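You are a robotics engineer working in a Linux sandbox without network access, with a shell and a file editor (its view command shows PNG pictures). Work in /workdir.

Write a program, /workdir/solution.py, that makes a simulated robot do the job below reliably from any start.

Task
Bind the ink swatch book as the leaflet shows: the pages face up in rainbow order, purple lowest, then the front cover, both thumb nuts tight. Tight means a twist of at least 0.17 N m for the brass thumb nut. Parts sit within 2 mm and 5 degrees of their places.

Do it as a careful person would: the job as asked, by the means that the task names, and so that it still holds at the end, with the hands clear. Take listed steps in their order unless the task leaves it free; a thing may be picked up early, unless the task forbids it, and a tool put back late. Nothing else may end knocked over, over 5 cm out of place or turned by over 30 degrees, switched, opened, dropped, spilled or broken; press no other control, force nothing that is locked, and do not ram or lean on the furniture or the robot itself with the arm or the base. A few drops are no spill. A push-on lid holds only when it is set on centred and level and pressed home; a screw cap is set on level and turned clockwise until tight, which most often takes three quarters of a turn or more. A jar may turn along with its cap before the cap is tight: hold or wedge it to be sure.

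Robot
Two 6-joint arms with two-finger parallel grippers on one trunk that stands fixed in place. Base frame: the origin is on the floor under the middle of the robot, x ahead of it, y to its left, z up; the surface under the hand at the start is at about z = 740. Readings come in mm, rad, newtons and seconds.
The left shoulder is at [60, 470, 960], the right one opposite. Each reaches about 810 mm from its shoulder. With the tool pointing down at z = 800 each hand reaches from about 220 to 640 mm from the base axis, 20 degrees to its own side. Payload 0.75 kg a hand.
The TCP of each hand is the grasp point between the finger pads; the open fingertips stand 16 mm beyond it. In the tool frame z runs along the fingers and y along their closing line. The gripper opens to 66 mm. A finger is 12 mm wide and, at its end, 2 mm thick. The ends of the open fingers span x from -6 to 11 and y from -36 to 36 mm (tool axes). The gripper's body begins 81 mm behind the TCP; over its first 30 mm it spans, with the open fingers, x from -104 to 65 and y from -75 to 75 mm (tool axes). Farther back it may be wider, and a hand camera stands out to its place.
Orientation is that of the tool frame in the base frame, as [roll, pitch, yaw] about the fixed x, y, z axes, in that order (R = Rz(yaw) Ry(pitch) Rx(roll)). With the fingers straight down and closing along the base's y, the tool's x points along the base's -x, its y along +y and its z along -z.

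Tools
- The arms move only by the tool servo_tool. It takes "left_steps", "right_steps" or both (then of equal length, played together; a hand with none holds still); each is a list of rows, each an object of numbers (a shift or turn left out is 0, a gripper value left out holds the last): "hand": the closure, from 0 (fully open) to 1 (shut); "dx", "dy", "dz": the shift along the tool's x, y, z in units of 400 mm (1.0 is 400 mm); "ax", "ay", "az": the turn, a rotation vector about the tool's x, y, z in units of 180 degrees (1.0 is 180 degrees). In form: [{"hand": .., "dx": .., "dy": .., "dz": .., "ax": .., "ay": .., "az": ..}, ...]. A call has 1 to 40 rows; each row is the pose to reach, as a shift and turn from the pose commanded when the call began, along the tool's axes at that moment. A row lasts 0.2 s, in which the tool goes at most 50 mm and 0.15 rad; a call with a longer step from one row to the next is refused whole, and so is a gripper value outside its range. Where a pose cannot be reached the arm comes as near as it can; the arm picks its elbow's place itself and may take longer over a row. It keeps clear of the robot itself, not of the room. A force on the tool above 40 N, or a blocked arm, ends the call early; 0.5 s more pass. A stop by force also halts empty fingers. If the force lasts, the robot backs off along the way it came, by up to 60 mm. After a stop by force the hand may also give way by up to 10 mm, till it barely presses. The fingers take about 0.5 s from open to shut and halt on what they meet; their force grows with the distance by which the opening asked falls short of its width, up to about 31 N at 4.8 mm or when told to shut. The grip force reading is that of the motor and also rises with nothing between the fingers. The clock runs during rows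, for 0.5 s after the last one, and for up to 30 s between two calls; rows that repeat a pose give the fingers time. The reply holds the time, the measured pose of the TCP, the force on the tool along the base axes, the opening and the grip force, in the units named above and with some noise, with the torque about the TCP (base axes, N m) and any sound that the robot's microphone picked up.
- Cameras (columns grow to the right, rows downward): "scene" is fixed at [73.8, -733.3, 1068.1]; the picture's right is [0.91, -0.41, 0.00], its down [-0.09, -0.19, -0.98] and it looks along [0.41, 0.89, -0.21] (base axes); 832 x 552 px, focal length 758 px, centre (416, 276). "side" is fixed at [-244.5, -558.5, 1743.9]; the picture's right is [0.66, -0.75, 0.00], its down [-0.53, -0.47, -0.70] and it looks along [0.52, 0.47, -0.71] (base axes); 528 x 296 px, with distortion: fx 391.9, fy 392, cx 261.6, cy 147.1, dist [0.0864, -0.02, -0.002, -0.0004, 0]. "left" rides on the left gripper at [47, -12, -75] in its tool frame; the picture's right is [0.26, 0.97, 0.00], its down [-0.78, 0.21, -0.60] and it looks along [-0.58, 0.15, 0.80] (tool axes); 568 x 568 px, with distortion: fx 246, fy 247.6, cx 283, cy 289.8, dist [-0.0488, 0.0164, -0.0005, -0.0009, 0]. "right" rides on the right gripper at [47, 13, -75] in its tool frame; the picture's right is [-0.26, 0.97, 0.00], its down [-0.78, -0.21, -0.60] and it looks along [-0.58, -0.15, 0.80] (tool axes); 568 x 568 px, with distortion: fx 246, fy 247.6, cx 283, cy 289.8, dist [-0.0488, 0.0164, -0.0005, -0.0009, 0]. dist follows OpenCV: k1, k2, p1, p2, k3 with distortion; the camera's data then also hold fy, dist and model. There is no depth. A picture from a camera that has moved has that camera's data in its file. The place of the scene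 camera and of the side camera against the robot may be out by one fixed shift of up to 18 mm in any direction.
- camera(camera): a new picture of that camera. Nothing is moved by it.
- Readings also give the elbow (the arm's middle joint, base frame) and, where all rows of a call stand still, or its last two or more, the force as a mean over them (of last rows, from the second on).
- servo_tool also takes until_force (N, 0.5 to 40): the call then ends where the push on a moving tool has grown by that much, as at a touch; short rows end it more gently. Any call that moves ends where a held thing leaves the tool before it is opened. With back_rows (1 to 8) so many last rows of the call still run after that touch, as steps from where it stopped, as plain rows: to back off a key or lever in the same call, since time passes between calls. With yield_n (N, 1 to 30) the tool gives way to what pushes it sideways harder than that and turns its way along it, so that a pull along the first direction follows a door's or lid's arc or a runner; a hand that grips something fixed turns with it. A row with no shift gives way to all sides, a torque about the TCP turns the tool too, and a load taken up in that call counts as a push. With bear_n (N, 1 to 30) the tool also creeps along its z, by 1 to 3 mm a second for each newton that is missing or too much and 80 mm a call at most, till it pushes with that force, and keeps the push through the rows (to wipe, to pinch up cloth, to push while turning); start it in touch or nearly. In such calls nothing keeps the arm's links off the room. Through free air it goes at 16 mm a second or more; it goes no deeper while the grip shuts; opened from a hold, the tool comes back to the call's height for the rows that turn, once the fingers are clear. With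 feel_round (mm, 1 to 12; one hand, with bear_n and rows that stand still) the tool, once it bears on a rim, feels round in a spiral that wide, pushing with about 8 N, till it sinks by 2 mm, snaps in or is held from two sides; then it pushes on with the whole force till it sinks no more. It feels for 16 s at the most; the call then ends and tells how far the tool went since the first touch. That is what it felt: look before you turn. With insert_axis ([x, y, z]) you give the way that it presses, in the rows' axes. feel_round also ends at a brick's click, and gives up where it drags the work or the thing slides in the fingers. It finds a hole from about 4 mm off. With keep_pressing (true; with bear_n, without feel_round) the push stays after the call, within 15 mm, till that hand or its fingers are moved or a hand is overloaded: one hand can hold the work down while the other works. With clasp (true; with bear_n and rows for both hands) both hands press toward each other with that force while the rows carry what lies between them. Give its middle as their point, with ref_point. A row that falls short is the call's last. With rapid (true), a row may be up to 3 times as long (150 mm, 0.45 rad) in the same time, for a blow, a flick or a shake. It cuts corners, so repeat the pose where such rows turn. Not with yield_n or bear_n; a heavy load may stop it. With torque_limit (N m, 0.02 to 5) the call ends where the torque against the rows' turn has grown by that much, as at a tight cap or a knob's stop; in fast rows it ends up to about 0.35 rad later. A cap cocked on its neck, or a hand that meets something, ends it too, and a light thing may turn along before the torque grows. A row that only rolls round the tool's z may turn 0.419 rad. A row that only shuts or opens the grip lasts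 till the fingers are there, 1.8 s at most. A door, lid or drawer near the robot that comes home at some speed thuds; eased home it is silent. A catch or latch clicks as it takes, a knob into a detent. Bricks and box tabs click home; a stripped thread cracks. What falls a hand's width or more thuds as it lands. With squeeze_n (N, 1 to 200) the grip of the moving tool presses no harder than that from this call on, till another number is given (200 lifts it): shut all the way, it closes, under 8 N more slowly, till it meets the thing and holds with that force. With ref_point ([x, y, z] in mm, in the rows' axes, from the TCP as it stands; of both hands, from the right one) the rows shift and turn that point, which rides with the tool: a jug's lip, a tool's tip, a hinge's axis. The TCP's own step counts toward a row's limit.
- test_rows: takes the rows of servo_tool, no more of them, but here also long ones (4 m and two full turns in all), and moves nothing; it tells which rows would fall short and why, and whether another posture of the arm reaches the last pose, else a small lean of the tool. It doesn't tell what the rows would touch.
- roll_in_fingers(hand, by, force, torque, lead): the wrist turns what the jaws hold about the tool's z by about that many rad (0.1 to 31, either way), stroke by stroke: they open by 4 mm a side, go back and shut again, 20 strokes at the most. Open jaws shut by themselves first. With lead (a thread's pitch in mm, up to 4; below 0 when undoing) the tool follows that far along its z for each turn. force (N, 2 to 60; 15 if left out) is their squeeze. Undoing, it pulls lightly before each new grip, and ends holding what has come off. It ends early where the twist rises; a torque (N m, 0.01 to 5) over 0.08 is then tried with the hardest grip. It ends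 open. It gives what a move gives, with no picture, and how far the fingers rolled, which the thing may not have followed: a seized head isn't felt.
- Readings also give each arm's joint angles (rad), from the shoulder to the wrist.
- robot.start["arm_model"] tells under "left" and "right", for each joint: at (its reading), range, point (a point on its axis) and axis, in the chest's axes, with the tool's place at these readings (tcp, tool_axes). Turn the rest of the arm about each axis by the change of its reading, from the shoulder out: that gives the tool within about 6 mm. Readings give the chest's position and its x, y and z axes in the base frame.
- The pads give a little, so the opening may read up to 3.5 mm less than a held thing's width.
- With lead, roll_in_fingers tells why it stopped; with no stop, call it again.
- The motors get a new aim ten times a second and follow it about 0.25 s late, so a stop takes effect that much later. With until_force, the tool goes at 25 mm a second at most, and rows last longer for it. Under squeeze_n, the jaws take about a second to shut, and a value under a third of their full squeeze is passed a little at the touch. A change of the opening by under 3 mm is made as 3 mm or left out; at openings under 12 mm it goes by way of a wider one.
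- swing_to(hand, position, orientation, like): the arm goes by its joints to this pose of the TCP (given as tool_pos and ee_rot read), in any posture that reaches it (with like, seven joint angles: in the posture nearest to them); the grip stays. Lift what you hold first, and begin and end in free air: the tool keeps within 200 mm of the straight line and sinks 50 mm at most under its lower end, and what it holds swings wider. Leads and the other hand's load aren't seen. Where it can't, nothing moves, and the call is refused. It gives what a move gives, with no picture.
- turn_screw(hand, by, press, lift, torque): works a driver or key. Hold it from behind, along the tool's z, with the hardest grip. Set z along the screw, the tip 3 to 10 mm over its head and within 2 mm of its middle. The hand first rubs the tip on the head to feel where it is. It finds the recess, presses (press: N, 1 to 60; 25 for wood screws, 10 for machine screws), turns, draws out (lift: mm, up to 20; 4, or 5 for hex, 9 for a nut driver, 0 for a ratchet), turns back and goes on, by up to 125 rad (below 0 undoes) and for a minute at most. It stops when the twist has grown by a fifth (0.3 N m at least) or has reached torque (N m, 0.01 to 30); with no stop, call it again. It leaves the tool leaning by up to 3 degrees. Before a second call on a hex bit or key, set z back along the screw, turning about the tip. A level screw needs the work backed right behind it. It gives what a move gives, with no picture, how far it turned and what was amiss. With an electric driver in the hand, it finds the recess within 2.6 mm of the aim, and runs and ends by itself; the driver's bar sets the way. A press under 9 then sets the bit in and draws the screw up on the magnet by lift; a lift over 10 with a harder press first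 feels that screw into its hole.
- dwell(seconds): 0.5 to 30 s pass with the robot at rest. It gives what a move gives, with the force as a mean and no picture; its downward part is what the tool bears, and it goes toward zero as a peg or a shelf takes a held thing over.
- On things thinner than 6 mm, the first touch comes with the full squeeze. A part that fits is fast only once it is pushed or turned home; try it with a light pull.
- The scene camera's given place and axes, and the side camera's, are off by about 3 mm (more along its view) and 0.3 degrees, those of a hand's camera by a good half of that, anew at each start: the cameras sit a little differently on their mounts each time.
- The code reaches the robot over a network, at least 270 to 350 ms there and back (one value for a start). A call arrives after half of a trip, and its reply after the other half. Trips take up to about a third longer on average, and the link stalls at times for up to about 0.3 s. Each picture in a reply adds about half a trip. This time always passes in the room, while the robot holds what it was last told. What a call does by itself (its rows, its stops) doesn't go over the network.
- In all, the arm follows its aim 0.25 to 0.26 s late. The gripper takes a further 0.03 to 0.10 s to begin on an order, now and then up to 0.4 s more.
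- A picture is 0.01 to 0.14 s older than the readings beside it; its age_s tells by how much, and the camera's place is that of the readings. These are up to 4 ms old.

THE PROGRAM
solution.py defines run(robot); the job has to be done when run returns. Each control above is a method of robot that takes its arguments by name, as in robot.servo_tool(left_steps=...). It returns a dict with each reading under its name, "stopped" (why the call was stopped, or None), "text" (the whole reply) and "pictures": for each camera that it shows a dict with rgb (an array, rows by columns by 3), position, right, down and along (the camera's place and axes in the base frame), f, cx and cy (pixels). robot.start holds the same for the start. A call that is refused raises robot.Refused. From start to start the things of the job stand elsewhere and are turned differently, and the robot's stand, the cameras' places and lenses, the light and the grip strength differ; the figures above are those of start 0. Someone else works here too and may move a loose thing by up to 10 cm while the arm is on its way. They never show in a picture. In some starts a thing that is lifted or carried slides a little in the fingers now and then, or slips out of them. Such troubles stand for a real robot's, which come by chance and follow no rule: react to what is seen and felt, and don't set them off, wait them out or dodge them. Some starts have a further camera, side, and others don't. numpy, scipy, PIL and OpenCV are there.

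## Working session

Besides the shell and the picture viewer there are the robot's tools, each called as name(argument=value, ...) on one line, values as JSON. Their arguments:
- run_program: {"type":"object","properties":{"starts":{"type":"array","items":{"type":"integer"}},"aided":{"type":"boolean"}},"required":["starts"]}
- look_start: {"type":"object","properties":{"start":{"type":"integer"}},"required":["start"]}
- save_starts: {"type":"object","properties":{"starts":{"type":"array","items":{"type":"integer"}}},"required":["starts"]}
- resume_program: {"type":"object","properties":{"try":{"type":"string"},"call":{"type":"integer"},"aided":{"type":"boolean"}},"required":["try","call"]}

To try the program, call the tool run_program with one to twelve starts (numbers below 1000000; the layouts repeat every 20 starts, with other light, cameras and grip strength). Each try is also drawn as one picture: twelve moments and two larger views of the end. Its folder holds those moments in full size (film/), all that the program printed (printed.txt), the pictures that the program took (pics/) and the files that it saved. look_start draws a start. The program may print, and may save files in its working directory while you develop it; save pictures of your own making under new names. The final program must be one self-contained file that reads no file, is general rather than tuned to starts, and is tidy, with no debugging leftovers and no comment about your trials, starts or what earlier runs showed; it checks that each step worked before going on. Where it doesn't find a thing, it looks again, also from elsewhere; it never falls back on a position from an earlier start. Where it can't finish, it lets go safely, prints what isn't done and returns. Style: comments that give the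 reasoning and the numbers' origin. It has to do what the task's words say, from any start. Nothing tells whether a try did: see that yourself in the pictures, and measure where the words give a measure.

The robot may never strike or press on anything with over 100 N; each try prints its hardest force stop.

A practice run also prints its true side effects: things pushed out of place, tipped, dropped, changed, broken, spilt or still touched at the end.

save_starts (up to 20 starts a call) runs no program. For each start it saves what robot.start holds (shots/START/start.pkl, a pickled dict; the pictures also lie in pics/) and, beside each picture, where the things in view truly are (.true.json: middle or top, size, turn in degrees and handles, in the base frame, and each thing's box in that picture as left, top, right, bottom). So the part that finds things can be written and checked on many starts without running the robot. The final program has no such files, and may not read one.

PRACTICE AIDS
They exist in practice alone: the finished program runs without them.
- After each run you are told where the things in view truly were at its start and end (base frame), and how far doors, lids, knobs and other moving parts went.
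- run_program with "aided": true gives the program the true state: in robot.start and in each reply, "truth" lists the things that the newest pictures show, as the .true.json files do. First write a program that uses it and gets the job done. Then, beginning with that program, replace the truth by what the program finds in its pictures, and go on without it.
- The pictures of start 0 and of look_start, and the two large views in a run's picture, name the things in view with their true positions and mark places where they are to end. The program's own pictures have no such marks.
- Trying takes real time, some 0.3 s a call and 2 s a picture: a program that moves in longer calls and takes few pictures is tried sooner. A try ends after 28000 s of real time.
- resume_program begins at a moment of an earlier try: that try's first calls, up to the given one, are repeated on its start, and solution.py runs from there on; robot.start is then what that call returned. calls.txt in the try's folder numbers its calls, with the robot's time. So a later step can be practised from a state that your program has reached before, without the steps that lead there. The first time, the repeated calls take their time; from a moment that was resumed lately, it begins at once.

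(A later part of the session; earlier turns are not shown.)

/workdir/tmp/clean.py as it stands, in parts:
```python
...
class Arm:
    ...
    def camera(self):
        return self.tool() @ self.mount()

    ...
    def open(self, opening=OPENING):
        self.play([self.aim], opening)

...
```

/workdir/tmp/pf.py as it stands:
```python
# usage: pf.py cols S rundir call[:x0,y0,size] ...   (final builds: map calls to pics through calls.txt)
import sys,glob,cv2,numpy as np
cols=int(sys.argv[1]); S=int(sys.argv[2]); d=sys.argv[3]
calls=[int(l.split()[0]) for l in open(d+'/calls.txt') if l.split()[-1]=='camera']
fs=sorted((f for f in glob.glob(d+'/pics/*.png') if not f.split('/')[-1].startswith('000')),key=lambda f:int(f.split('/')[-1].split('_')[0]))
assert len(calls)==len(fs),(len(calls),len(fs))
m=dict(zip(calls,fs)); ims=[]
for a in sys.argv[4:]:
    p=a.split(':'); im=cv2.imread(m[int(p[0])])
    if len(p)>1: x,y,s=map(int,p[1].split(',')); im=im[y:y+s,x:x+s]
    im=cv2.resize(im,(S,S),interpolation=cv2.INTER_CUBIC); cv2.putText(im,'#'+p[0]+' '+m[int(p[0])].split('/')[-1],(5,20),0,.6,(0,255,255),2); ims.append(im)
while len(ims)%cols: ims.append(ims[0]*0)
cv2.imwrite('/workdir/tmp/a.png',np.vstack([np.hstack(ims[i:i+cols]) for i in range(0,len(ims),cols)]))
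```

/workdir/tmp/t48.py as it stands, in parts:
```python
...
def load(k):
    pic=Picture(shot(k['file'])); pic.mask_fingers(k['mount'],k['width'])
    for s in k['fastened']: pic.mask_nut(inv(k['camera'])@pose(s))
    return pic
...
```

View /workdir/tmp/a.png

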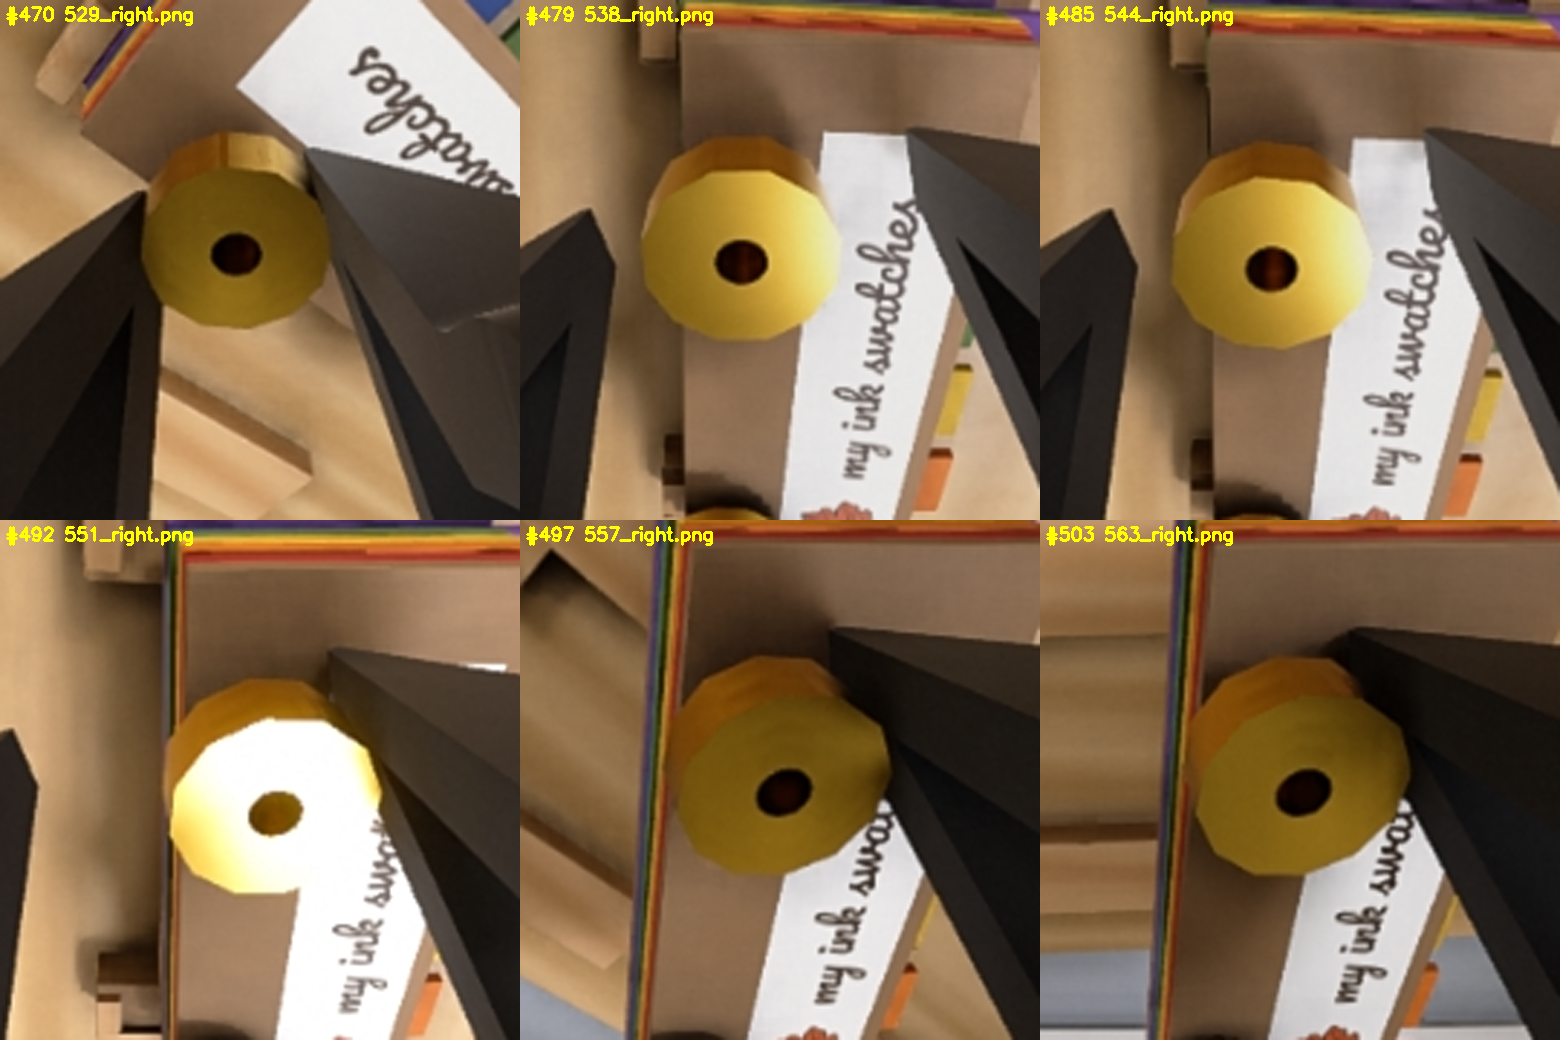

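```bash
cd /workdir; cat dev/z_debug.py; cat dev/x9.py; cat build.sh; sed -n 1,140p dev/a_vision.py
```

```text
# ---- development logging (not part of the final program)
import pickle, time, traceback, sys
np.set_printoptions(precision=2, suppress=True, linewidth=200)
LOG = []; _f = open('dbg.txt', 'w'); _t = [0.]; _job = []
def dbg(*a): print(f'[{_t[0]:6.1f}]', *a, file=_f, flush=True)
def six(T): return f'{T[:3,3]} yaw {np.degrees(yaw_of(T)):.1f} tilt {np.degrees(rotvec(T @ pose(R=rot(-UP*yaw_of(T)))))[:2]}'
class Spy:
    def __init__(s, robot): s.r = robot; s.start = robot.start; s.Refused = robot.Refused; s.n = 0
    def __getattr__(s, name):
        def call(**k):
            s.n += 1
            try: r = getattr(s.r, name)(**k)
            except Exception as e: dbg('REFUSED', name, e); raise
            _t[0] = r.get('time_s', _t[0]); LOG.append((s.n, name, k, {a: b for a, b in r.items() if a != 'pictures'}))
            extra = [l for l in r['text'].split('\n') if l and not l.startswith(('left', 'right', 'chest', 'time_s', 'picture'))]
            if name == 'camera': dbg(f'   #{s.n} picture', k['camera'])
            elif r.get('stopped') or extra: dbg(f'   #{s.n}', name, extra)
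            return r
        return call
def wrap(cls, name, before=None, after=None):
    f = getattr(cls, name)
    def g(self, *a, **k):
        if before: before(self, *a, **k)
        r = f(self, *a, **k)
        if after: after(self, r, *a, **k)
        return r
    setattr(cls, name, g)
def F(arm): r = LOG[-1][3]; return f"#{LOG[-1][0]} F {r.get(arm.side+'_ft_force')} M {r.get(arm.side+'_moment')} w {arm.width} g {r.get(arm.side+'_grip_force')}"
_n = [0]
wrap(Arm, 'approach', lambda s, *a, **k: _n.__setitem__(0, len(LOG)),
     lambda s, r, T, *a, **k: dbg('  approach', s.side, T[:3,3], 'x', len(LOG)-_n[0], 'miss', gap(s.tool(), T)*[1,1,1,57,57,57], 'lag', s.lag*1e3, F(s)))
wrap(Arm, 'lower', lambda s, *a, **k: setattr(s, '_T', s.tool()), lambda s, r, d, **k: dbg(f'  lower {d:.1f} went', gap(s.tool(), s._T)*[1,1,1,57,57,57], F(s)))
wrap(Arm, 'shut', lambda s, *a, **k: setattr(s, '_T', s.tool()), lambda s, r, *a: dbg('  shut went', gap(s.tool(), s._T)*[1,1,1,57,57,57], F(s)))
wrap(Arm, 'open', lambda s, *a, **k: setattr(s, '_T', s.tool()), lambda s, r, *a: dbg('  open went', gap(s.tool(), s._T)*[1,1,1,57,57,57], F(s)))
wrap(Arm, 'play', None, lambda s, r, *a, **k: ('torque_limit' in k or sys._getframe(3).f_code.co_name == 'tighten') and dbg('  stroke', r and r[:20], s.tool()[:3,3], 'q-aim', (s.q-s.aim)*1e3, F(s)))
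def _added(s, r, arm, fits):
    dbg('    saw', ' '.join(f"{n}({f.share:.2f},{gap(s.latest[n], s.mark(s.index[n]))[:3].round(1)})" for n, f in fits.items()), '| marks', len(s.marks))
wrap(Map, 'add', None, _added)
wrap(Job, 'check_load', lambda s: setattr(s, '_H', s.load[2]), lambda s, r: dbg('  held', six(r), 'slip', gap(inv(s._H) @ s.load[2], np.eye(4))*[1,1,1,57,57,57]))
wrap(Job, 'bind', lambda s, n: dbg('BIND', n, n in s.map.index and six(s.map.place(n)), 'book', six(s.book())))
wrap(Job, 'fasten', lambda s, h: dbg('FASTEN', h, s.post(h)))
wrap(Job, 'nut_on', None, lambda s, r, arm, pic, hole: dbg('  nut_on', r is not None and (r - s.seat(hole), 'in tool', apply(inv(arm.tool()), r + NUT_WAIST) - NUT_SEAT)))
wrap(Job, 'spot_nuts', None, lambda s, r, *a: dbg('  nuts', [six(T) for T in r]))
wrap(Job, 'recover', lambda s: dbg('RECOVER', traceback.format_exc().strip().split('\n')[-1]))
wrap(Job, 'shove', lambda s, n, p: dbg('SHOVE', n, six(p)))
wrap(Arm, 'glide', lambda s, v: (setattr(s, '_T', s.tool()), dbg('  glide', v)), lambda s, r, v: dbg('  glide went', gap(s.tool(), s._T)*[1,1,1,57,57,57], F(s)))
wrap(Job, 'rehearse', lambda s, *a: dbg('  rehearse'))
wrap(Job, 'plan', None, lambda s, r, *a: dbg('  no plan', six(a[1])) if r is None else dbg('  plan', r[0].side, CHOICES[np.abs(page_grips(a[1])-r[1]).sum((1,2)).argmin()]*[1,1,57.3,57.3], 'relay', r[2] is not None and six(r[2])))
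wrap(Job, '__init__', None, lambda s, r, *a: _job.append(s))
from types import SimpleNamespace as NS
def checkpoint(j):
    ix = j.arms.index
    st = dict(arms=[{k: v for k, v in a.__dict__.items() if k not in ('robot', 'first')} for a in j.arms],
              map={**{k: v for k, v in j.map.__dict__.items() if k != 'arms'},
                   'sightings': [(ix(a), q, {n: (i, NS(T=f.T, cov=f.cov)) for n, (i, f) in e.items()}) for a, q, e in j.map.sightings]},
              job={k: ({ix(a) for a in v} if k in ('out', 'briefed') else v) for k, v in j.__dict__.items() if k not in ('arms', 'map', 'load', 'failures')})
    n = LOG[-1][0] if LOG else 0
    pickle.dump(st, open(f'state{n}.pkl', 'wb')); dbg('CHECKPOINT', n)
def restore(robot, run, n):
    st = pickle.load(open(f'/workdir/runs/{run}/state{n}.pkl', 'rb')); j = Job.__new__(Job); j.arms = []; robot.n = n
    for d in st['arms']:
        a = Arm.__new__(Arm); a.__dict__.update(d, robot=robot); j.arms.append(a)
    j.map = Map.__new__(Map); j.map.__dict__.update(st['map'], arms=j.arms)
    j.map.sightings = [(j.arms[a], q, e) for a, q, e in j.map.sightings]
    j.__dict__.update({k: ({j.arms[a] for a in v} if k in ('out', 'briefed') else v) for k, v in st['job'].items()}, load=None)
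    j.failures = (Trouble, robot.Refused, IndexError, ValueError); j.__dict__.setdefault('snags', []); j.__dict__.setdefault('misses', 0); _job.append(j); return j
wrap(Job, 'bind', lambda s, n: n in s.map.index and checkpoint(s))
wrap(Job, 'fasten', lambda s, h: checkpoint(s))
_run = run
def run(robot):
    t0 = time.time()
    try: _run(Spy(robot))
    except Exception: dbg(traceback.format_exc()); raise
    finally:
        j = _job[0]
        for a in j.arms: dbg(a.side, np.degrees(a.error[:6]), a.error[6:9], np.degrees(a.error[9:]))
        dbg('rests', {n: j.map.marks[i][:3].round(1).tolist() for n, i in j.rests.items()})
        dbg('real', time.time()-t0, 'calls', len(LOG))
        pickle.dump(LOG, open('log.pkl', 'wb'))
        for a in j.arms: a.robot = None; a.first = None
def advance(j, robot, run, n0, n1):
    for n, name, k, r in pickle.load(open(f'/workdir/runs/{run}/log.pkl', 'rb')):
        if n0 < n <= n1:
            for a in j.arms:
                rows = k.get(a.side + '_steps')
                if a.side + '_tool_pos' in r: a.take(r)
                if rows:
                    w = rows[-1]; j.out.add(a)
                    a.aim = a.q.copy() if r['stopped'] else a.solve(a.chain(a.aim)[0] @ twist(np.r_[np.array([w['dx'], w['dy'], w['dz']]) * 400, np.array([w['ax'], w['ay'], w['az']]) * np.pi]), a.q)
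    robot.n = n1
def truth(robot, tag):
    for t in robot.camera(camera='scene').get('truth', []):
        if tag in t.get('name', '') and 'shirt' not in t['name'] and 'posts' not in t['name']: dbg('TRUTH', {k: v for k, v in t.items() if k not in ('box', 'size')})
def _run(robot):
    j = restore(robot, '032_start203', 273)
    j.persist(j.fasten, HOLES[0]); print('one')
    plan, count = Job.plan_nut, [0]
    def forced(s, arm, nut, tip):
        if count[0] == 0:
            count[0] = 1
            keep = Job.pinch_costs; calls = [0]
            def pc(s, *a):
                calls[0] += 1
                return keep(s, *a) + 10 * (calls[0] == 1)
            Job.pinch_costs = pc
            try: r = plan(s, arm, nut, tip)
            finally: Job.pinch_costs = keep
        else: r = plan(s, arm, nut, tip)
        dbg('plan_nut', r[0].side, r[2], np.degrees(lean_of(r[1])))
        return r
    Job.plan_nut = forced
    j.persist(j.fasten, HOLES[1]); print('two')
    for arm in j.arms: j.park(arm)
#!/bin/bash
cd /workdir
cat dev/a_vision.py dev/b_arm.py dev/c_job.py > tmp/clean.py
if [ "$1" = final ]; then cp tmp/clean.py solution.py; else cat tmp/clean.py dev/z_debug.py $1 > solution.py; fi
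python3 -m py_compile solution.py && wc -l solution.py
"""Bind the ink swatch book: thread six pages and the cover on the posts, then screw on both nuts.

The hand cameras do all the measuring. Edge models of the parts are fitted to their pictures, and
the same fits calibrate the arms, whose readings are some degrees and millimetres off.
Units are mm, rad, N and N m; a pose is a 4 x 4 matrix.
"""
from itertools import product, takewhile

import cv2
import numpy as np
from scipy.spatial.transform import Rotation

# ------------------------------------------------------------------------------------- the parts
# Sizes are measured from close pictures of the parts. Each frame lies in the middle of the part's
# top face, z up; for pages and book, x points to the bound edge and y runs along it.
ORDER = ('purple', 'blue', 'green', 'yellow', 'orange', 'red', 'cover')  # bottom to top
TAB = dict(zip(ORDER, (-52.5, -31.5, -10.5, 10.5, 31.5, 52.5, None)))    # y of the 18 x 8 index tab
TINT = dict(zip(ORDER, ((.48, .31, .61), (.25, .38, .65), (.42, .53, .27), (.94, .78, .24),
                        (.89, .50, .19), (.73, .25, .23), (.61, .48, .34))))  # RGB over label white
HALF_X, HALF_Y, THICK = 24., 63., 3.
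HOLES = np.array([(14., 40., 0.), (14., -40., 0.)])
HOLE_R, POST_R, POST_H = 3.6, 2.9, 34.
SHANK_H, TAPER_H = 21., 31.7  # on a post: where its brass end begins, and where that starts to taper
LABEL = (-20.2, 4., -50., 50.)
NUT_R, NUT_H, KNURL_H, BOSS_R, BORE_R = 12.45, 14., 10., 7., 3.2  # a twelve-sided knurl on a round boss
NUT_WAIST = np.array([0., 0., -KNURL_H / 2])
PAGE_TOP, BOOK_TOP = 13., 15.  # over the board: a page on its rest, the back cover in its cradle
BOARD_Z = 750.                 # a 10 mm board on the 740 mm table; a first guess only
UP = np.array([0., 0., 1.])
DEG = np.pi / 180


# -------------------------------------------------------------------------------------- geometry
def pose(p=(0, 0, 0), R=np.eye(3)):
    T = np.eye(4)
    T[:3, :3], T[:3, 3] = R, p
    return T


def rot(v):
    return cv2.Rodrigues(np.array(v, float))[0]


def rotvec(T):
    return Rotation.from_matrix(T[:3, :3]).as_rotvec()


def axes(x, y, z):
    """The rotation nearest to three rounded axes."""
    return Rotation.from_matrix(np.array([x, y, z]).T).as_matrix()


def inv(T):
    return pose(-T[:3, :3].T @ T[:3, 3], T[:3, :3].T)


def apply(T, P):
    return np.asarray(P, float) @ T[:3, :3].T + T[:3, 3]


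def apply_all(T, P):
    """The points P under each of many poses."""
    return P @ np.swapaxes(T[..., :3, :3], -1, -2) + T[..., None, :3, 3]


def twist(v):
    return pose(v[:3], rot(v[3:]))


def turn_about(point, v):
    R = rot(v)
    return pose(point - R @ point, R)


def gap(A, B):
    """The shift and turn, in base axes, from pose B to pose A."""
    return np.r_[(A - B)[:3, 3], rotvec(A[:3, :3] @ B[:3, :3].T)]


def norm(v):
    return np.linalg.norm(v, axis=-1)


def dot(a, b):
    return (a * b).sum(-1)


def unit(v):
    return np.asarray(v, float) / (norm(v)[..., None] + 1e-12)


def raised(T, dz):
    return pose(UP * dz) @ T


def flat(p, yaw=0.):
    return pose(p, rot(UP * yaw))


def yaw_of(T):
    return np.arctan2(T[1, 0], T[0, 0])


def tilt_of(T):
    return np.arccos(np.clip(T[2, 2], -1, 1))


# -------------------------------------------------------------------------------------- pictures
class Picture:
    def __init__(self, shot):
        # A slight blur takes out the grain without moving edges.
        self.img = cv2.GaussianBlur(np.asarray(shot['rgb'], np.float32), (0, 0), 0.6)
        self.f = np.array([shot['f'], shot.get('fy', shot['f'])])
        self.c = np.array([shot['cx'], shot['cy']])
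        self.dist = np.array(shot.get('dist', np.zeros(5)), float)
        self.given = pose(shot['position'], axes(shot['right'], shot['down'], shot['along']))
        self.free = np.ones(self.img.shape[:2], np.float32)  # 0 where the fingers block the view

    def project(self, P):
        """Pixels of points in the camera's frame; far outside for those it cannot see."""
        ahead = P[..., 2] > 5
        z = np.where(ahead, P[..., 2], 1.)
        x, y = P[..., 0] / z, P[..., 1] / z
        r2 = x * x + y * y
        k1, k2, p1, p2, k3 = self.dist
        g = 1 + r2 * (k1 + r2 * (k2 + r2 * k3))
        uv = np.stack([x * g + 2 * p1 * x * y + p2 * (r2 + 2 * x * x),
                       y * g + 2 * p2 * x * y + p1 * (r2 + 2 * y * y)], -1)
        return np.where((ahead & (r2 < 4))[..., None], uv * self.f + self.c, -1000.)

    def rays(self, uv):
        K = np.array([[self.f[0], 0, self.c[0]], [0, self.f[1], self.c[1]], [0, 0, 1]])
        xy = cv2.undistortPoints(np.array(uv, float).reshape(-1, 1, 2), K, self.dist)[:, 0]
        return np.c_[xy, np.ones(len(xy))]

    def on_plane(self, camera, uv, z):
        """Where the rays through these pixels meet a level plane."""
        d = self.rays(uv) @ camera[:3, :3].T
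        return camera[:3, 3] + d * ((z - camera[2, 3]) / np.minimum(d[:, 2:], -1e-3))
```

```bash
cd /workdir; tail -62 runs/034_start309/calls.txt | paste - - - - ; awk '$4=="camera" && $2>2230 {print $1}' runs/034_start309/calls.txt | tr '\n' ' '; python3 tmp/pf.py 5 320 runs/034_start309 $(awk '$4=="camera" {print $1}' runs/034_start309/calls.txt | tail -15)
```

```text
1107 2305.7 s servo_tool	1108 2306.9 s dwell	1109 2307.2 s camera	1110 2309.8 s servo_tool
1111 2312.6 s servo_tool	1112 2313.9 s dwell	1113 2314.2 s camera	1114 2316.9 s servo_tool
1115 2320.1 s servo_tool	1116 2321.4 s dwell	1117 2321.7 s camera	1118 2325.1 s servo_tool
1119 2327.7 s servo_tool	1120 2329.0 s dwell	1121 2329.3 s camera	1122 2331.7 s servo_tool
1123 2334.7 s servo_tool	1124 2336.0 s dwell	1125 2336.3 s camera	1126 2338.9 s servo_tool
1127 2342.3 s servo_tool	1128 2343.6 s dwell	1129 2343.9 s camera	1130 2347.2 s servo_tool
1131 2351.1 s servo_tool	1132 2352.3 s dwell	1133 2352.6 s camera	1134 2356.3 s servo_tool
1135 2359.9 s servo_tool	1136 2361.2 s dwell	1137 2361.5 s camera	1138 2364.2 s servo_tool
1139 2365.5 s dwell	1140 2365.8 s camera	1141 2368.5 s servo_tool	1142 2371.9 s servo_tool
1143 2373.2 s dwell	1144 2373.4 s camera	1145 2376.6 s servo_tool	1146 2380.2 s servo_tool
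1147 2381.5 s dwell	1148 2381.8 s camera	1149 2384.3 s servo_tool	1150 2385.6 s dwell
1151 2385.9 s camera	1152 2387.9 s servo_tool	1153 2390.9 s servo_tool	1154 2395.6 s servo_tool
1155 2396.6 s servo_tool	1156 2397.6 s servo_tool	1157 2398.8 s servo_tool	1158 2399.8 s servo_tool
1159 2400.8 s servo_tool	1160 2402.0 s servo_tool	1161 2403.0 s servo_tool	1162 2404.0 s servo_tool
1163 2405.2 s servo_tool	1164 2406.2 s servo_tool	1165 2407.2 s servo_tool	1166 2408.3 s servo_tool
1167 2409.5 s servo_tool	1168 2410.5 s servo_tool		
1067 1072 1075 1078 1081 1084 1088 1091 1095 1099 1102 1105 1109 1113 1117 1121 1125 1129 1133 1137 1140 1144 1148 1151 
```

View /workdir/tmp/a.png

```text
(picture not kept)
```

```bash
cd /workdir; cat > tmp/t60.py <<'E'
import glob,pickle,numpy as np
tot=0
for d in sorted(glob.glob('runs/0[23]*/log.pkl')):
    L=pickle.load(open(d,'rb'))
    ev=[]
    for i,(n,name,k,r) in enumerate(L):
        if name=='servo_tool' and 'torque_limit' in k:
            tot+=1
            side='left' if 'left_steps' in k else 'right'
            if r['stopped']:
                dt=r['time_s']-L[i-1][3].get('time_s',0)
                ev.append((n,round(dt,1),len(k[side+'_steps']),r['stopped'][:18],L[i-1][3][side+'_gripper_width'],r[side+'_gripper_width']))
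    print(d.split('/')[1],ev)
print(tot)
E
python3 tmp/t60.py | cut -c1-420 | tail -45
```

```text
022_start111 []
023_start113 []
024_start104 []
025_start119 []
026_start101 []
028_start118 []
029_start118 []
030_start100 []
030_start101 []
030_start106 []
030_start107 []
030_start111 []
030_start118 []
031_start118 [(844, 9.7, 31, 'stopped in row 28 ', 22.7, 22.7)]
032_start200 [(433, 8.4, 36, 'stopped in row 24 ', 23.9, 22.6), (543, 3.7, 35, 'stopped in row 11 ', 23.7, 22.6), (563, 3.6, 35, 'stopped in row 12 ', 23.7, 22.6), (581, 4.0, 35, 'stopped in row 11 ', 23.7, 22.6), (608, 3.7, 35, 'stopped in row 11 ', 23.7, 22.6), (638, 4.0, 35, 'stopped in row 11 ', 23.7, 22.6), (668, 3.6, 35, 'stopped in row 12 ', 23.9, 22.6), (674, 4.1, 35, 'stopped in row 14 ', 24.2, 24.2), (704, 
032_start202 [(445, 7.5, 36, 'stopped in row 23 ', 23.9, 22.8), (656, 8.7, 36, 'stopped in row 30 ', 23.9, 22.8)]
032_start203 [(486, 7.7, 36, 'stopped in row 18 ', 23.4, 22.8), (517, 3.7, 36, 'stopped in row 12 ', 24.1, 22.8), (717, 9.3, 36, 'stopped in row 30 ', 24.1, 22.8)]
032_start205 [(446, 2.3, 36, 'stopped in row 7 (', 23.8, 22.9), (660, 3.4, 36, 'stopped in row 9 (', 23.8, 22.9)]
032_start207 [(359, 6.8, 36, 'stopped in row 26 ', 22.8, 21.0), (371, 2.8, 36, 'stopped in row 8 (', 22.4, 22.4), (416, 8.8, 36, 'stopped in row 30 ', 23.8, 22.8), (522, 9.4, 36, 'stopped in row 36 ', 24.1, 22.8), (797, 7.8, 25, 'stopped in row 20 ', 23.4, 22.8)]
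032_start208 [(459, 7.0, 36, 'stopped in row 19 ', 23.8, 23.8), (672, 5.2, 36, 'stopped in row 13 ', 24.0, 22.7), (678, 4.9, 36, 'stopped in row 15 ', 24.0, 22.9)]
032_start210 [(426, 2.3, 36, 'stopped in row 7 (', 23.7, 22.6), (649, 5.7, 36, 'stopped in row 14 ', 24.1, 22.6), (656, 4.6, 36, 'stopped in row 15 ', 24.1, 22.6), (697, 2.5, 36, 'stopped in row 7 (', 24.1, 22.9)]
032_start212 [(425, 8.8, 36, 'stopped in row 28 ', 24.0, 22.6), (779, 4.2, 36, 'stopped in row 12 ', 22.6, 22.1), (1018, 8.6, 36, 'stopped in row 31 ', 23.8, 22.6)]
032_start214 [(468, 8.8, 36, 'stopped in row 29 ', 24.1, 22.8), (698, 4.7, 36, 'stopped in row 11 ', 24.1, 23.0)]
032_start215 [(439, 10.7, 36, 'stopped in row 29 ', 24.1, 22.6), (648, 2.5, 36, 'stopped in row 4 (', 22.9, 23.5)]
032_start216 [(436, 10.3, 36, 'stopped in row 30 ', 24.1, 22.8), (749, 6.7, 36, 'stopped in row 19 ', 23.4, 23.4), (1001, 3.2, 36, 'stopped in row 8 (', 23.8, 22.8)]
032_start217 [(521, 11.8, 36, 'stopped in row 36 ', 23.9, 22.8), (558, 4.8, 36, 'stopped in row 17 ', 23.2, 23.2), (565, 3.7, 36, 'stopped in row 11 ', 23.2, 22.8), (663, 5.0, 36, 'stopped in row 14 ', 23.9, 22.4), (728, 6.4, 36, 'stopped in row 16 ', 23.9, 22.4), (795, 4.4, 36, 'stopped in row 12 ', 23.9, 22.4)]
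033_start203 [(476, 2.7, 36, 'stopped in row 7 (', 23.8, 22.8), (714, 2.7, 36, 'stopped in row 8 (', 24.1, 22.8)]
673
```

```bash
cd /workdir; cp solution.py tmp/solution_034.py; cat > solution.py <<'E'
import numpy as np
def show(tag, r):
    print(tag, r.get('time_s'), 'stopped', r.get('stopped'), *[f"{k}={r.get('right_'+k)}" for k in ('tool_pos','ee_rot','ft_force','moment','gripper_width','grip_force')])
    print('    ', [l for l in r['text'].split('\n') if l and not l.startswith(('left', 'right', 'chest', 'time_s', 'picture'))])
    for t in r.get('truth', []):
        if 'nut' in t.get('name', '') or 'cover' in t.get('name', ''): print('     ', {k: v for k, v in t.items() if k not in ('box', 'size')})
def pic(robot, tag):
    show(tag+' dwell', robot.dwell(seconds=0.5)); show(tag+' pic', robot.camera(camera='right')); robot.camera(camera='scene')
def run(robot):
    show('start', robot.start)
    show('shut', robot.servo_tool(right_steps=[{'hand': 1.}]*2, squeeze_n=12.))
    pic(robot, 'shut')
    show('stroke', robot.servo_tool(right_steps=[{'az': 0.05*k/np.pi} for k in range(1, 9)], ref_point=[2.8, 0, 11], torque_limit=0.15))
    pic(robot, 'stroke')
    show('open', robot.servo_tool(right_steps=[{'hand': 1-44/66}]))
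    pic(robot, 'open')
E
```

```text
(no output)
```

resume_program(try="034_start309", call=485, aided=true)

```text
start 309: the program ran to its end; ended at 1200 s after 12 calls; force stops 0; side effects: sb cover is still touched; sb nut0 is still touched; picture: runs/035_start309/film.png
truly, at the start (base frame, mm): purple swatch page middle [366.0, -155.0, 761.0], turned -90.0 degrees; blue swatch page middle [454.0, 225.0, 761.0], turned -90.0 degrees; green swatch page middle [278.0, -155.0, 761.0], turned -90.0 degrees; yellow swatch page middle [278.0, 225.0, 761.0], turned -90.0 degrees; orange swatch page middle [454.0, -155.0, 761.0], turned -90.0 degrees; red swatch page middle [366.0, 225.0, 761.0], turned -90.0 degrees; front cover middle [462.0, 35.0, 761.0], turned -90.0 degrees; brass thumb nut middle [282.0, 75.0, 757.0], turned -90.0 degrees; brass thumb nut middle [282.0, -5.0, 757.0], turned -90.0 degrees; back cover with posts middle [370.0, 35.0, 780.0], turned -90.0 degrees; swatch book board middle [370.0, 35.0, 753.0], turned -90.0 degrees; leaflet middle [651.0, 78.0, 873.0], turned -94.0 degrees; leaf-stamped t-shirt middle [398.0, -406.0, 770.0], its own corners (two of the hem, then the upper outer ends) [[417.0, -358.0, 742.0], [412.0, -423.0, 741.0], [415.0, -490.0, 741.0], [359.0, -344.0, 741.0]], the middle of its top edge [387.0, -459.0, 767.0], 21% lying open
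truly, at the end (base frame, mm): purple swatch page middle [363.0, 33.0, 769.0], turned -90.0 degrees; blue swatch page middle [363.0, 34.0, 772.0], turned -90.0 degrees; green swatch page middle [363.0, 33.0, 775.0], turned -90.0 degrees; yellow swatch page middle [362.0, 33.0, 778.0], turned -90.0 degrees; orange swatch page middle [361.0, 33.0, 781.0], turned -90.0 degrees; red swatch page middle [361.0, 34.0, 784.0], turned -90.0 degrees; front cover middle [365.0, 34.0, 787.0], turned -90.0 degrees; brass thumb nut middle [379.0, -7.0, 802.0], turned 160.0 degrees; brass thumb nut middle [380.0, 73.0, 797.0], turned -108.0 degrees; back cover with posts middle [366.0, 33.0, 782.0], turned -90.0 degrees; swatch book board middle [368.0, 34.0, 753.0], turned -90.0 degrees; leaflet middle [651.0, 78.0, 873.0], turned -94.0 degrees; leaf-stamped t-shirt middle [398.0, -406.0, 770.0], its own corners (two of the hem, then the upper outer ends) [[417.0, -358.0, 742.0], [412.0, -423.0, 741.0], [415.0, -490.0, 741.0], [359.0, -344.0, 741.0]], the middle of its top edge [387.0, -459.0, 767.0], 21% lying open
t=None gripper_width=None grip_force=None
     ['taken']
      {'name': 'front cover', 'centre': [369.0, 37.0, 785.0], 'yaw': -90.0, 'tilt': 0, 'foot_top_z': [784.0, 787.0]}
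      {'name': 'brass thumb nut', 'centre': [384.0, -4.0, 799.0], 'yaw': 160.0, 'tilt': 0, 'foot_top_z': [792.0, 807.0]}
      {'name': 'brass thumb nut', 'centre': [384.0, 76.0, 794.0], 'yaw': -107.0, 'tilt': 0, 'foot_top_z': [787.0, 801.0]}
      {'name': 'back cover with posts', 'centre': [370.0, 36.0, 780.0], 'yaw': -90.0, 'tilt': 0, 'foot_top_z': [762.0, 799.0]}
open 1197.6 stopped None tool_pos=[389.2, -5.4, 804.6] ee_rot=[3.14, -0.012, -1.307] ft_force=[4.4, 2.8, 0.7] moment=[0.02, -0.07, -0.02] gripper_width=43.4 grip_force=0.1
     []
      {'name': 'front cover', 'centre': [365.0, 34.0, 787.0], 'yaw': -90.0, 'tilt': 4, 'foot_top_z': [784.0, 791.0]}
      {'name': 'brass thumb nut', 'centre': [379.0, -7.0, 802.0], 'yaw': 160.0, 'tilt': 4, 'foot_top_z': [794.0, 810.0]}
      {'name': 'brass thumb nut', 'centre': [380.0, 73.0, 797.0], 'yaw': -108.0, 'tilt': 4, 'foot_top_z': [789.0, 805.0]}
      {'name': 'back cover with posts', 'centre': [366.0, 33.0, 782.0], 'yaw': -90.0, 'tilt': 4, 'foot_top_z': [762.0, 802.0]}
open dwell 1199.1 stopped None tool_pos=[389.2, -5.4, 804.7] ee_rot=[3.14, -0.012, -1.306] ft_force=[3.5, 3.1, -0.6] moment=[-0.01, -0.08, 0.0] gripper_width=43.4 grip_force=0.0
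     []
      {'name': 'front cover', 'centre': [365.0, 34.0, 787.0], 'yaw': -90.0, 'tilt': 4, 'foot_top_z': [784.0, 791.0]}
      {'name': 'brass thumb nut', 'centre': [379.0, -7.0, 802.0], 'yaw': 160.0, 'tilt': 4, 'foot_top_z': [794.0, 810.0]}
      {'name': 'brass thumb nut', 'centre': [380.0, 73.0, 797.0], 'yaw': -108.0, 'tilt': 4, 'foot_top_z': [789.0, 805.0]}
      {'name': 'back cover with posts', 'centre': [366.0, 33.0, 782.0], 'yaw': -90.0, 'tilt': 4, 'foot_top_z': [762.0, 802.0]}
open pic None stopped None tool_pos=None ee_rot=None ft_force=None moment=None gripper_width=None grip_force=None
     ['taken']
      {'name': 'front cover', 'centre': [365.0, 34.0, 787.0], 'yaw': -90.0, 'tilt': 4, 'foot_top_z': [784.0, 791.0]}
      {'name': 'brass thumb nut', 'centre': [379.0, -7.0, 802.0], 'yaw': 160.0, 'tilt': 4, 'foot_top_z': [794.0, 810.0]}
      {'name': 'brass thumb nut', 'centre': [380.0, 73.0, 797.0], 'yaw': -108.0, 'tilt': 4, 'foot_top_z': [789.0, 805.0]}
      {'name': 'back cover with posts', 'centre': [366.0, 33.0, 782.0], 'yaw': -90.0, 'tilt': 4, 'foot_top_z': [762.0, 802.0]}
```

```bash
cd /workdir; cat runs/035_start309/printed.txt | grep -v "^      {" ; ls runs/035_start309/pics | tail; python3 - <<'E'
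import cv2,glob,numpy as np
fs=sorted(glob.glob('runs/035_start309/pics/*right.png'),key=lambda f:int(f.split('/')[-1].split('_')[0]))[-4:]
print(fs)
cv2.imwrite('tmp/a.png',np.hstack([cv2.resize(cv2.imread(f)[180:360,204:384],(400,400),interpolation=cv2.INTER_CUBIC) for f in fs]))
E
```

```text
start 1188.2 stopped None tool_pos=[383.9, -3.4, 807.6] ee_rot=[3.129, -0.007, -1.277] ft_force=[-0.8, -0.5, 1.4] moment=[-0.09, 0.07, 0.01] gripper_width=43.7 grip_force=0.1
     ['taken']
shut 1190.9 stopped None tool_pos=[384.5, -5.2, 802.6] ee_rot=[3.126, -0.014, -1.281] ft_force=[1.1, 3.2, 5.5] moment=[-0.17, 0.16, -0.01] gripper_width=23.2 grip_force=9.7
     []
shut dwell 1192.2 stopped None tool_pos=[384.5, -5.2, 802.6] ee_rot=[3.126, -0.014, -1.281] ft_force=[2.4, 1.8, 4.4] moment=[-0.11, 0.02, 0.02] gripper_width=23.2 grip_force=9.5
     []
shut pic None stopped None tool_pos=None ee_rot=None ft_force=None moment=None gripper_width=None grip_force=None
     ['taken']
stroke 1194.3 stopped stopped in row 3 (right hand): the torque grew by the amount asked; the commanded pose is now the measured one tool_pos=[384.6, -5.3, 802.6] ee_rot=[3.128, -0.016, -1.314] ft_force=[-0.5, 0.1, 0.7] moment=[0.05, 0.04, -0.11] gripper_width=23.2 grip_force=9.8
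     ['stopped in row 3 (right hand): the torque grew by the amount asked; the commanded pose is now the measured one']
stroke dwell 1195.6 stopped None tool_pos=[384.7, -5.2, 802.7] ee_rot=[3.128, -0.016, -1.309] ft_force=[-0.3, -0.4, -1.9] moment=[0.08, -0.02, -0.09] gripper_width=23.2 grip_force=9.5
     []
stroke pic None stopped None tool_pos=None ee_rot=None ft_force=None moment=None gripper_width=None grip_force=None
     ['taken']
open 1197.6 stopped None tool_pos=[389.2, -5.4, 804.6] ee_rot=[3.14, -0.012, -1.307] ft_force=[4.4, 2.8, 0.7] moment=[0.02, -0.07, -0.02] gripper_width=43.4 grip_force=0.1
     []
open dwell 1199.1 stopped None tool_pos=[389.2, -5.4, 804.7] ee_rot=[3.14, -0.012, -1.306] ft_force=[3.5, 3.1, -0.6] moment=[-0.01, -0.08, 0.0] gripper_width=43.4 grip_force=0.0
     []
open pic None stopped None tool_pos=None ee_rot=None ft_force=None moment=None gripper_width=None grip_force=None
     ['taken']
549_scene.json
549_scene.png
552_right.json
552_right.png
553_scene.json
553_scene.png
556_right.json
556_right.png
557_scene.json
557_scene.png
['runs/035_start309/pics/545_right.png', 'runs/035_start309/pics/548_right.png', 'runs/035_start309/pics/552_right.png', 'runs/035_start309/pics/556_right.png']
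```

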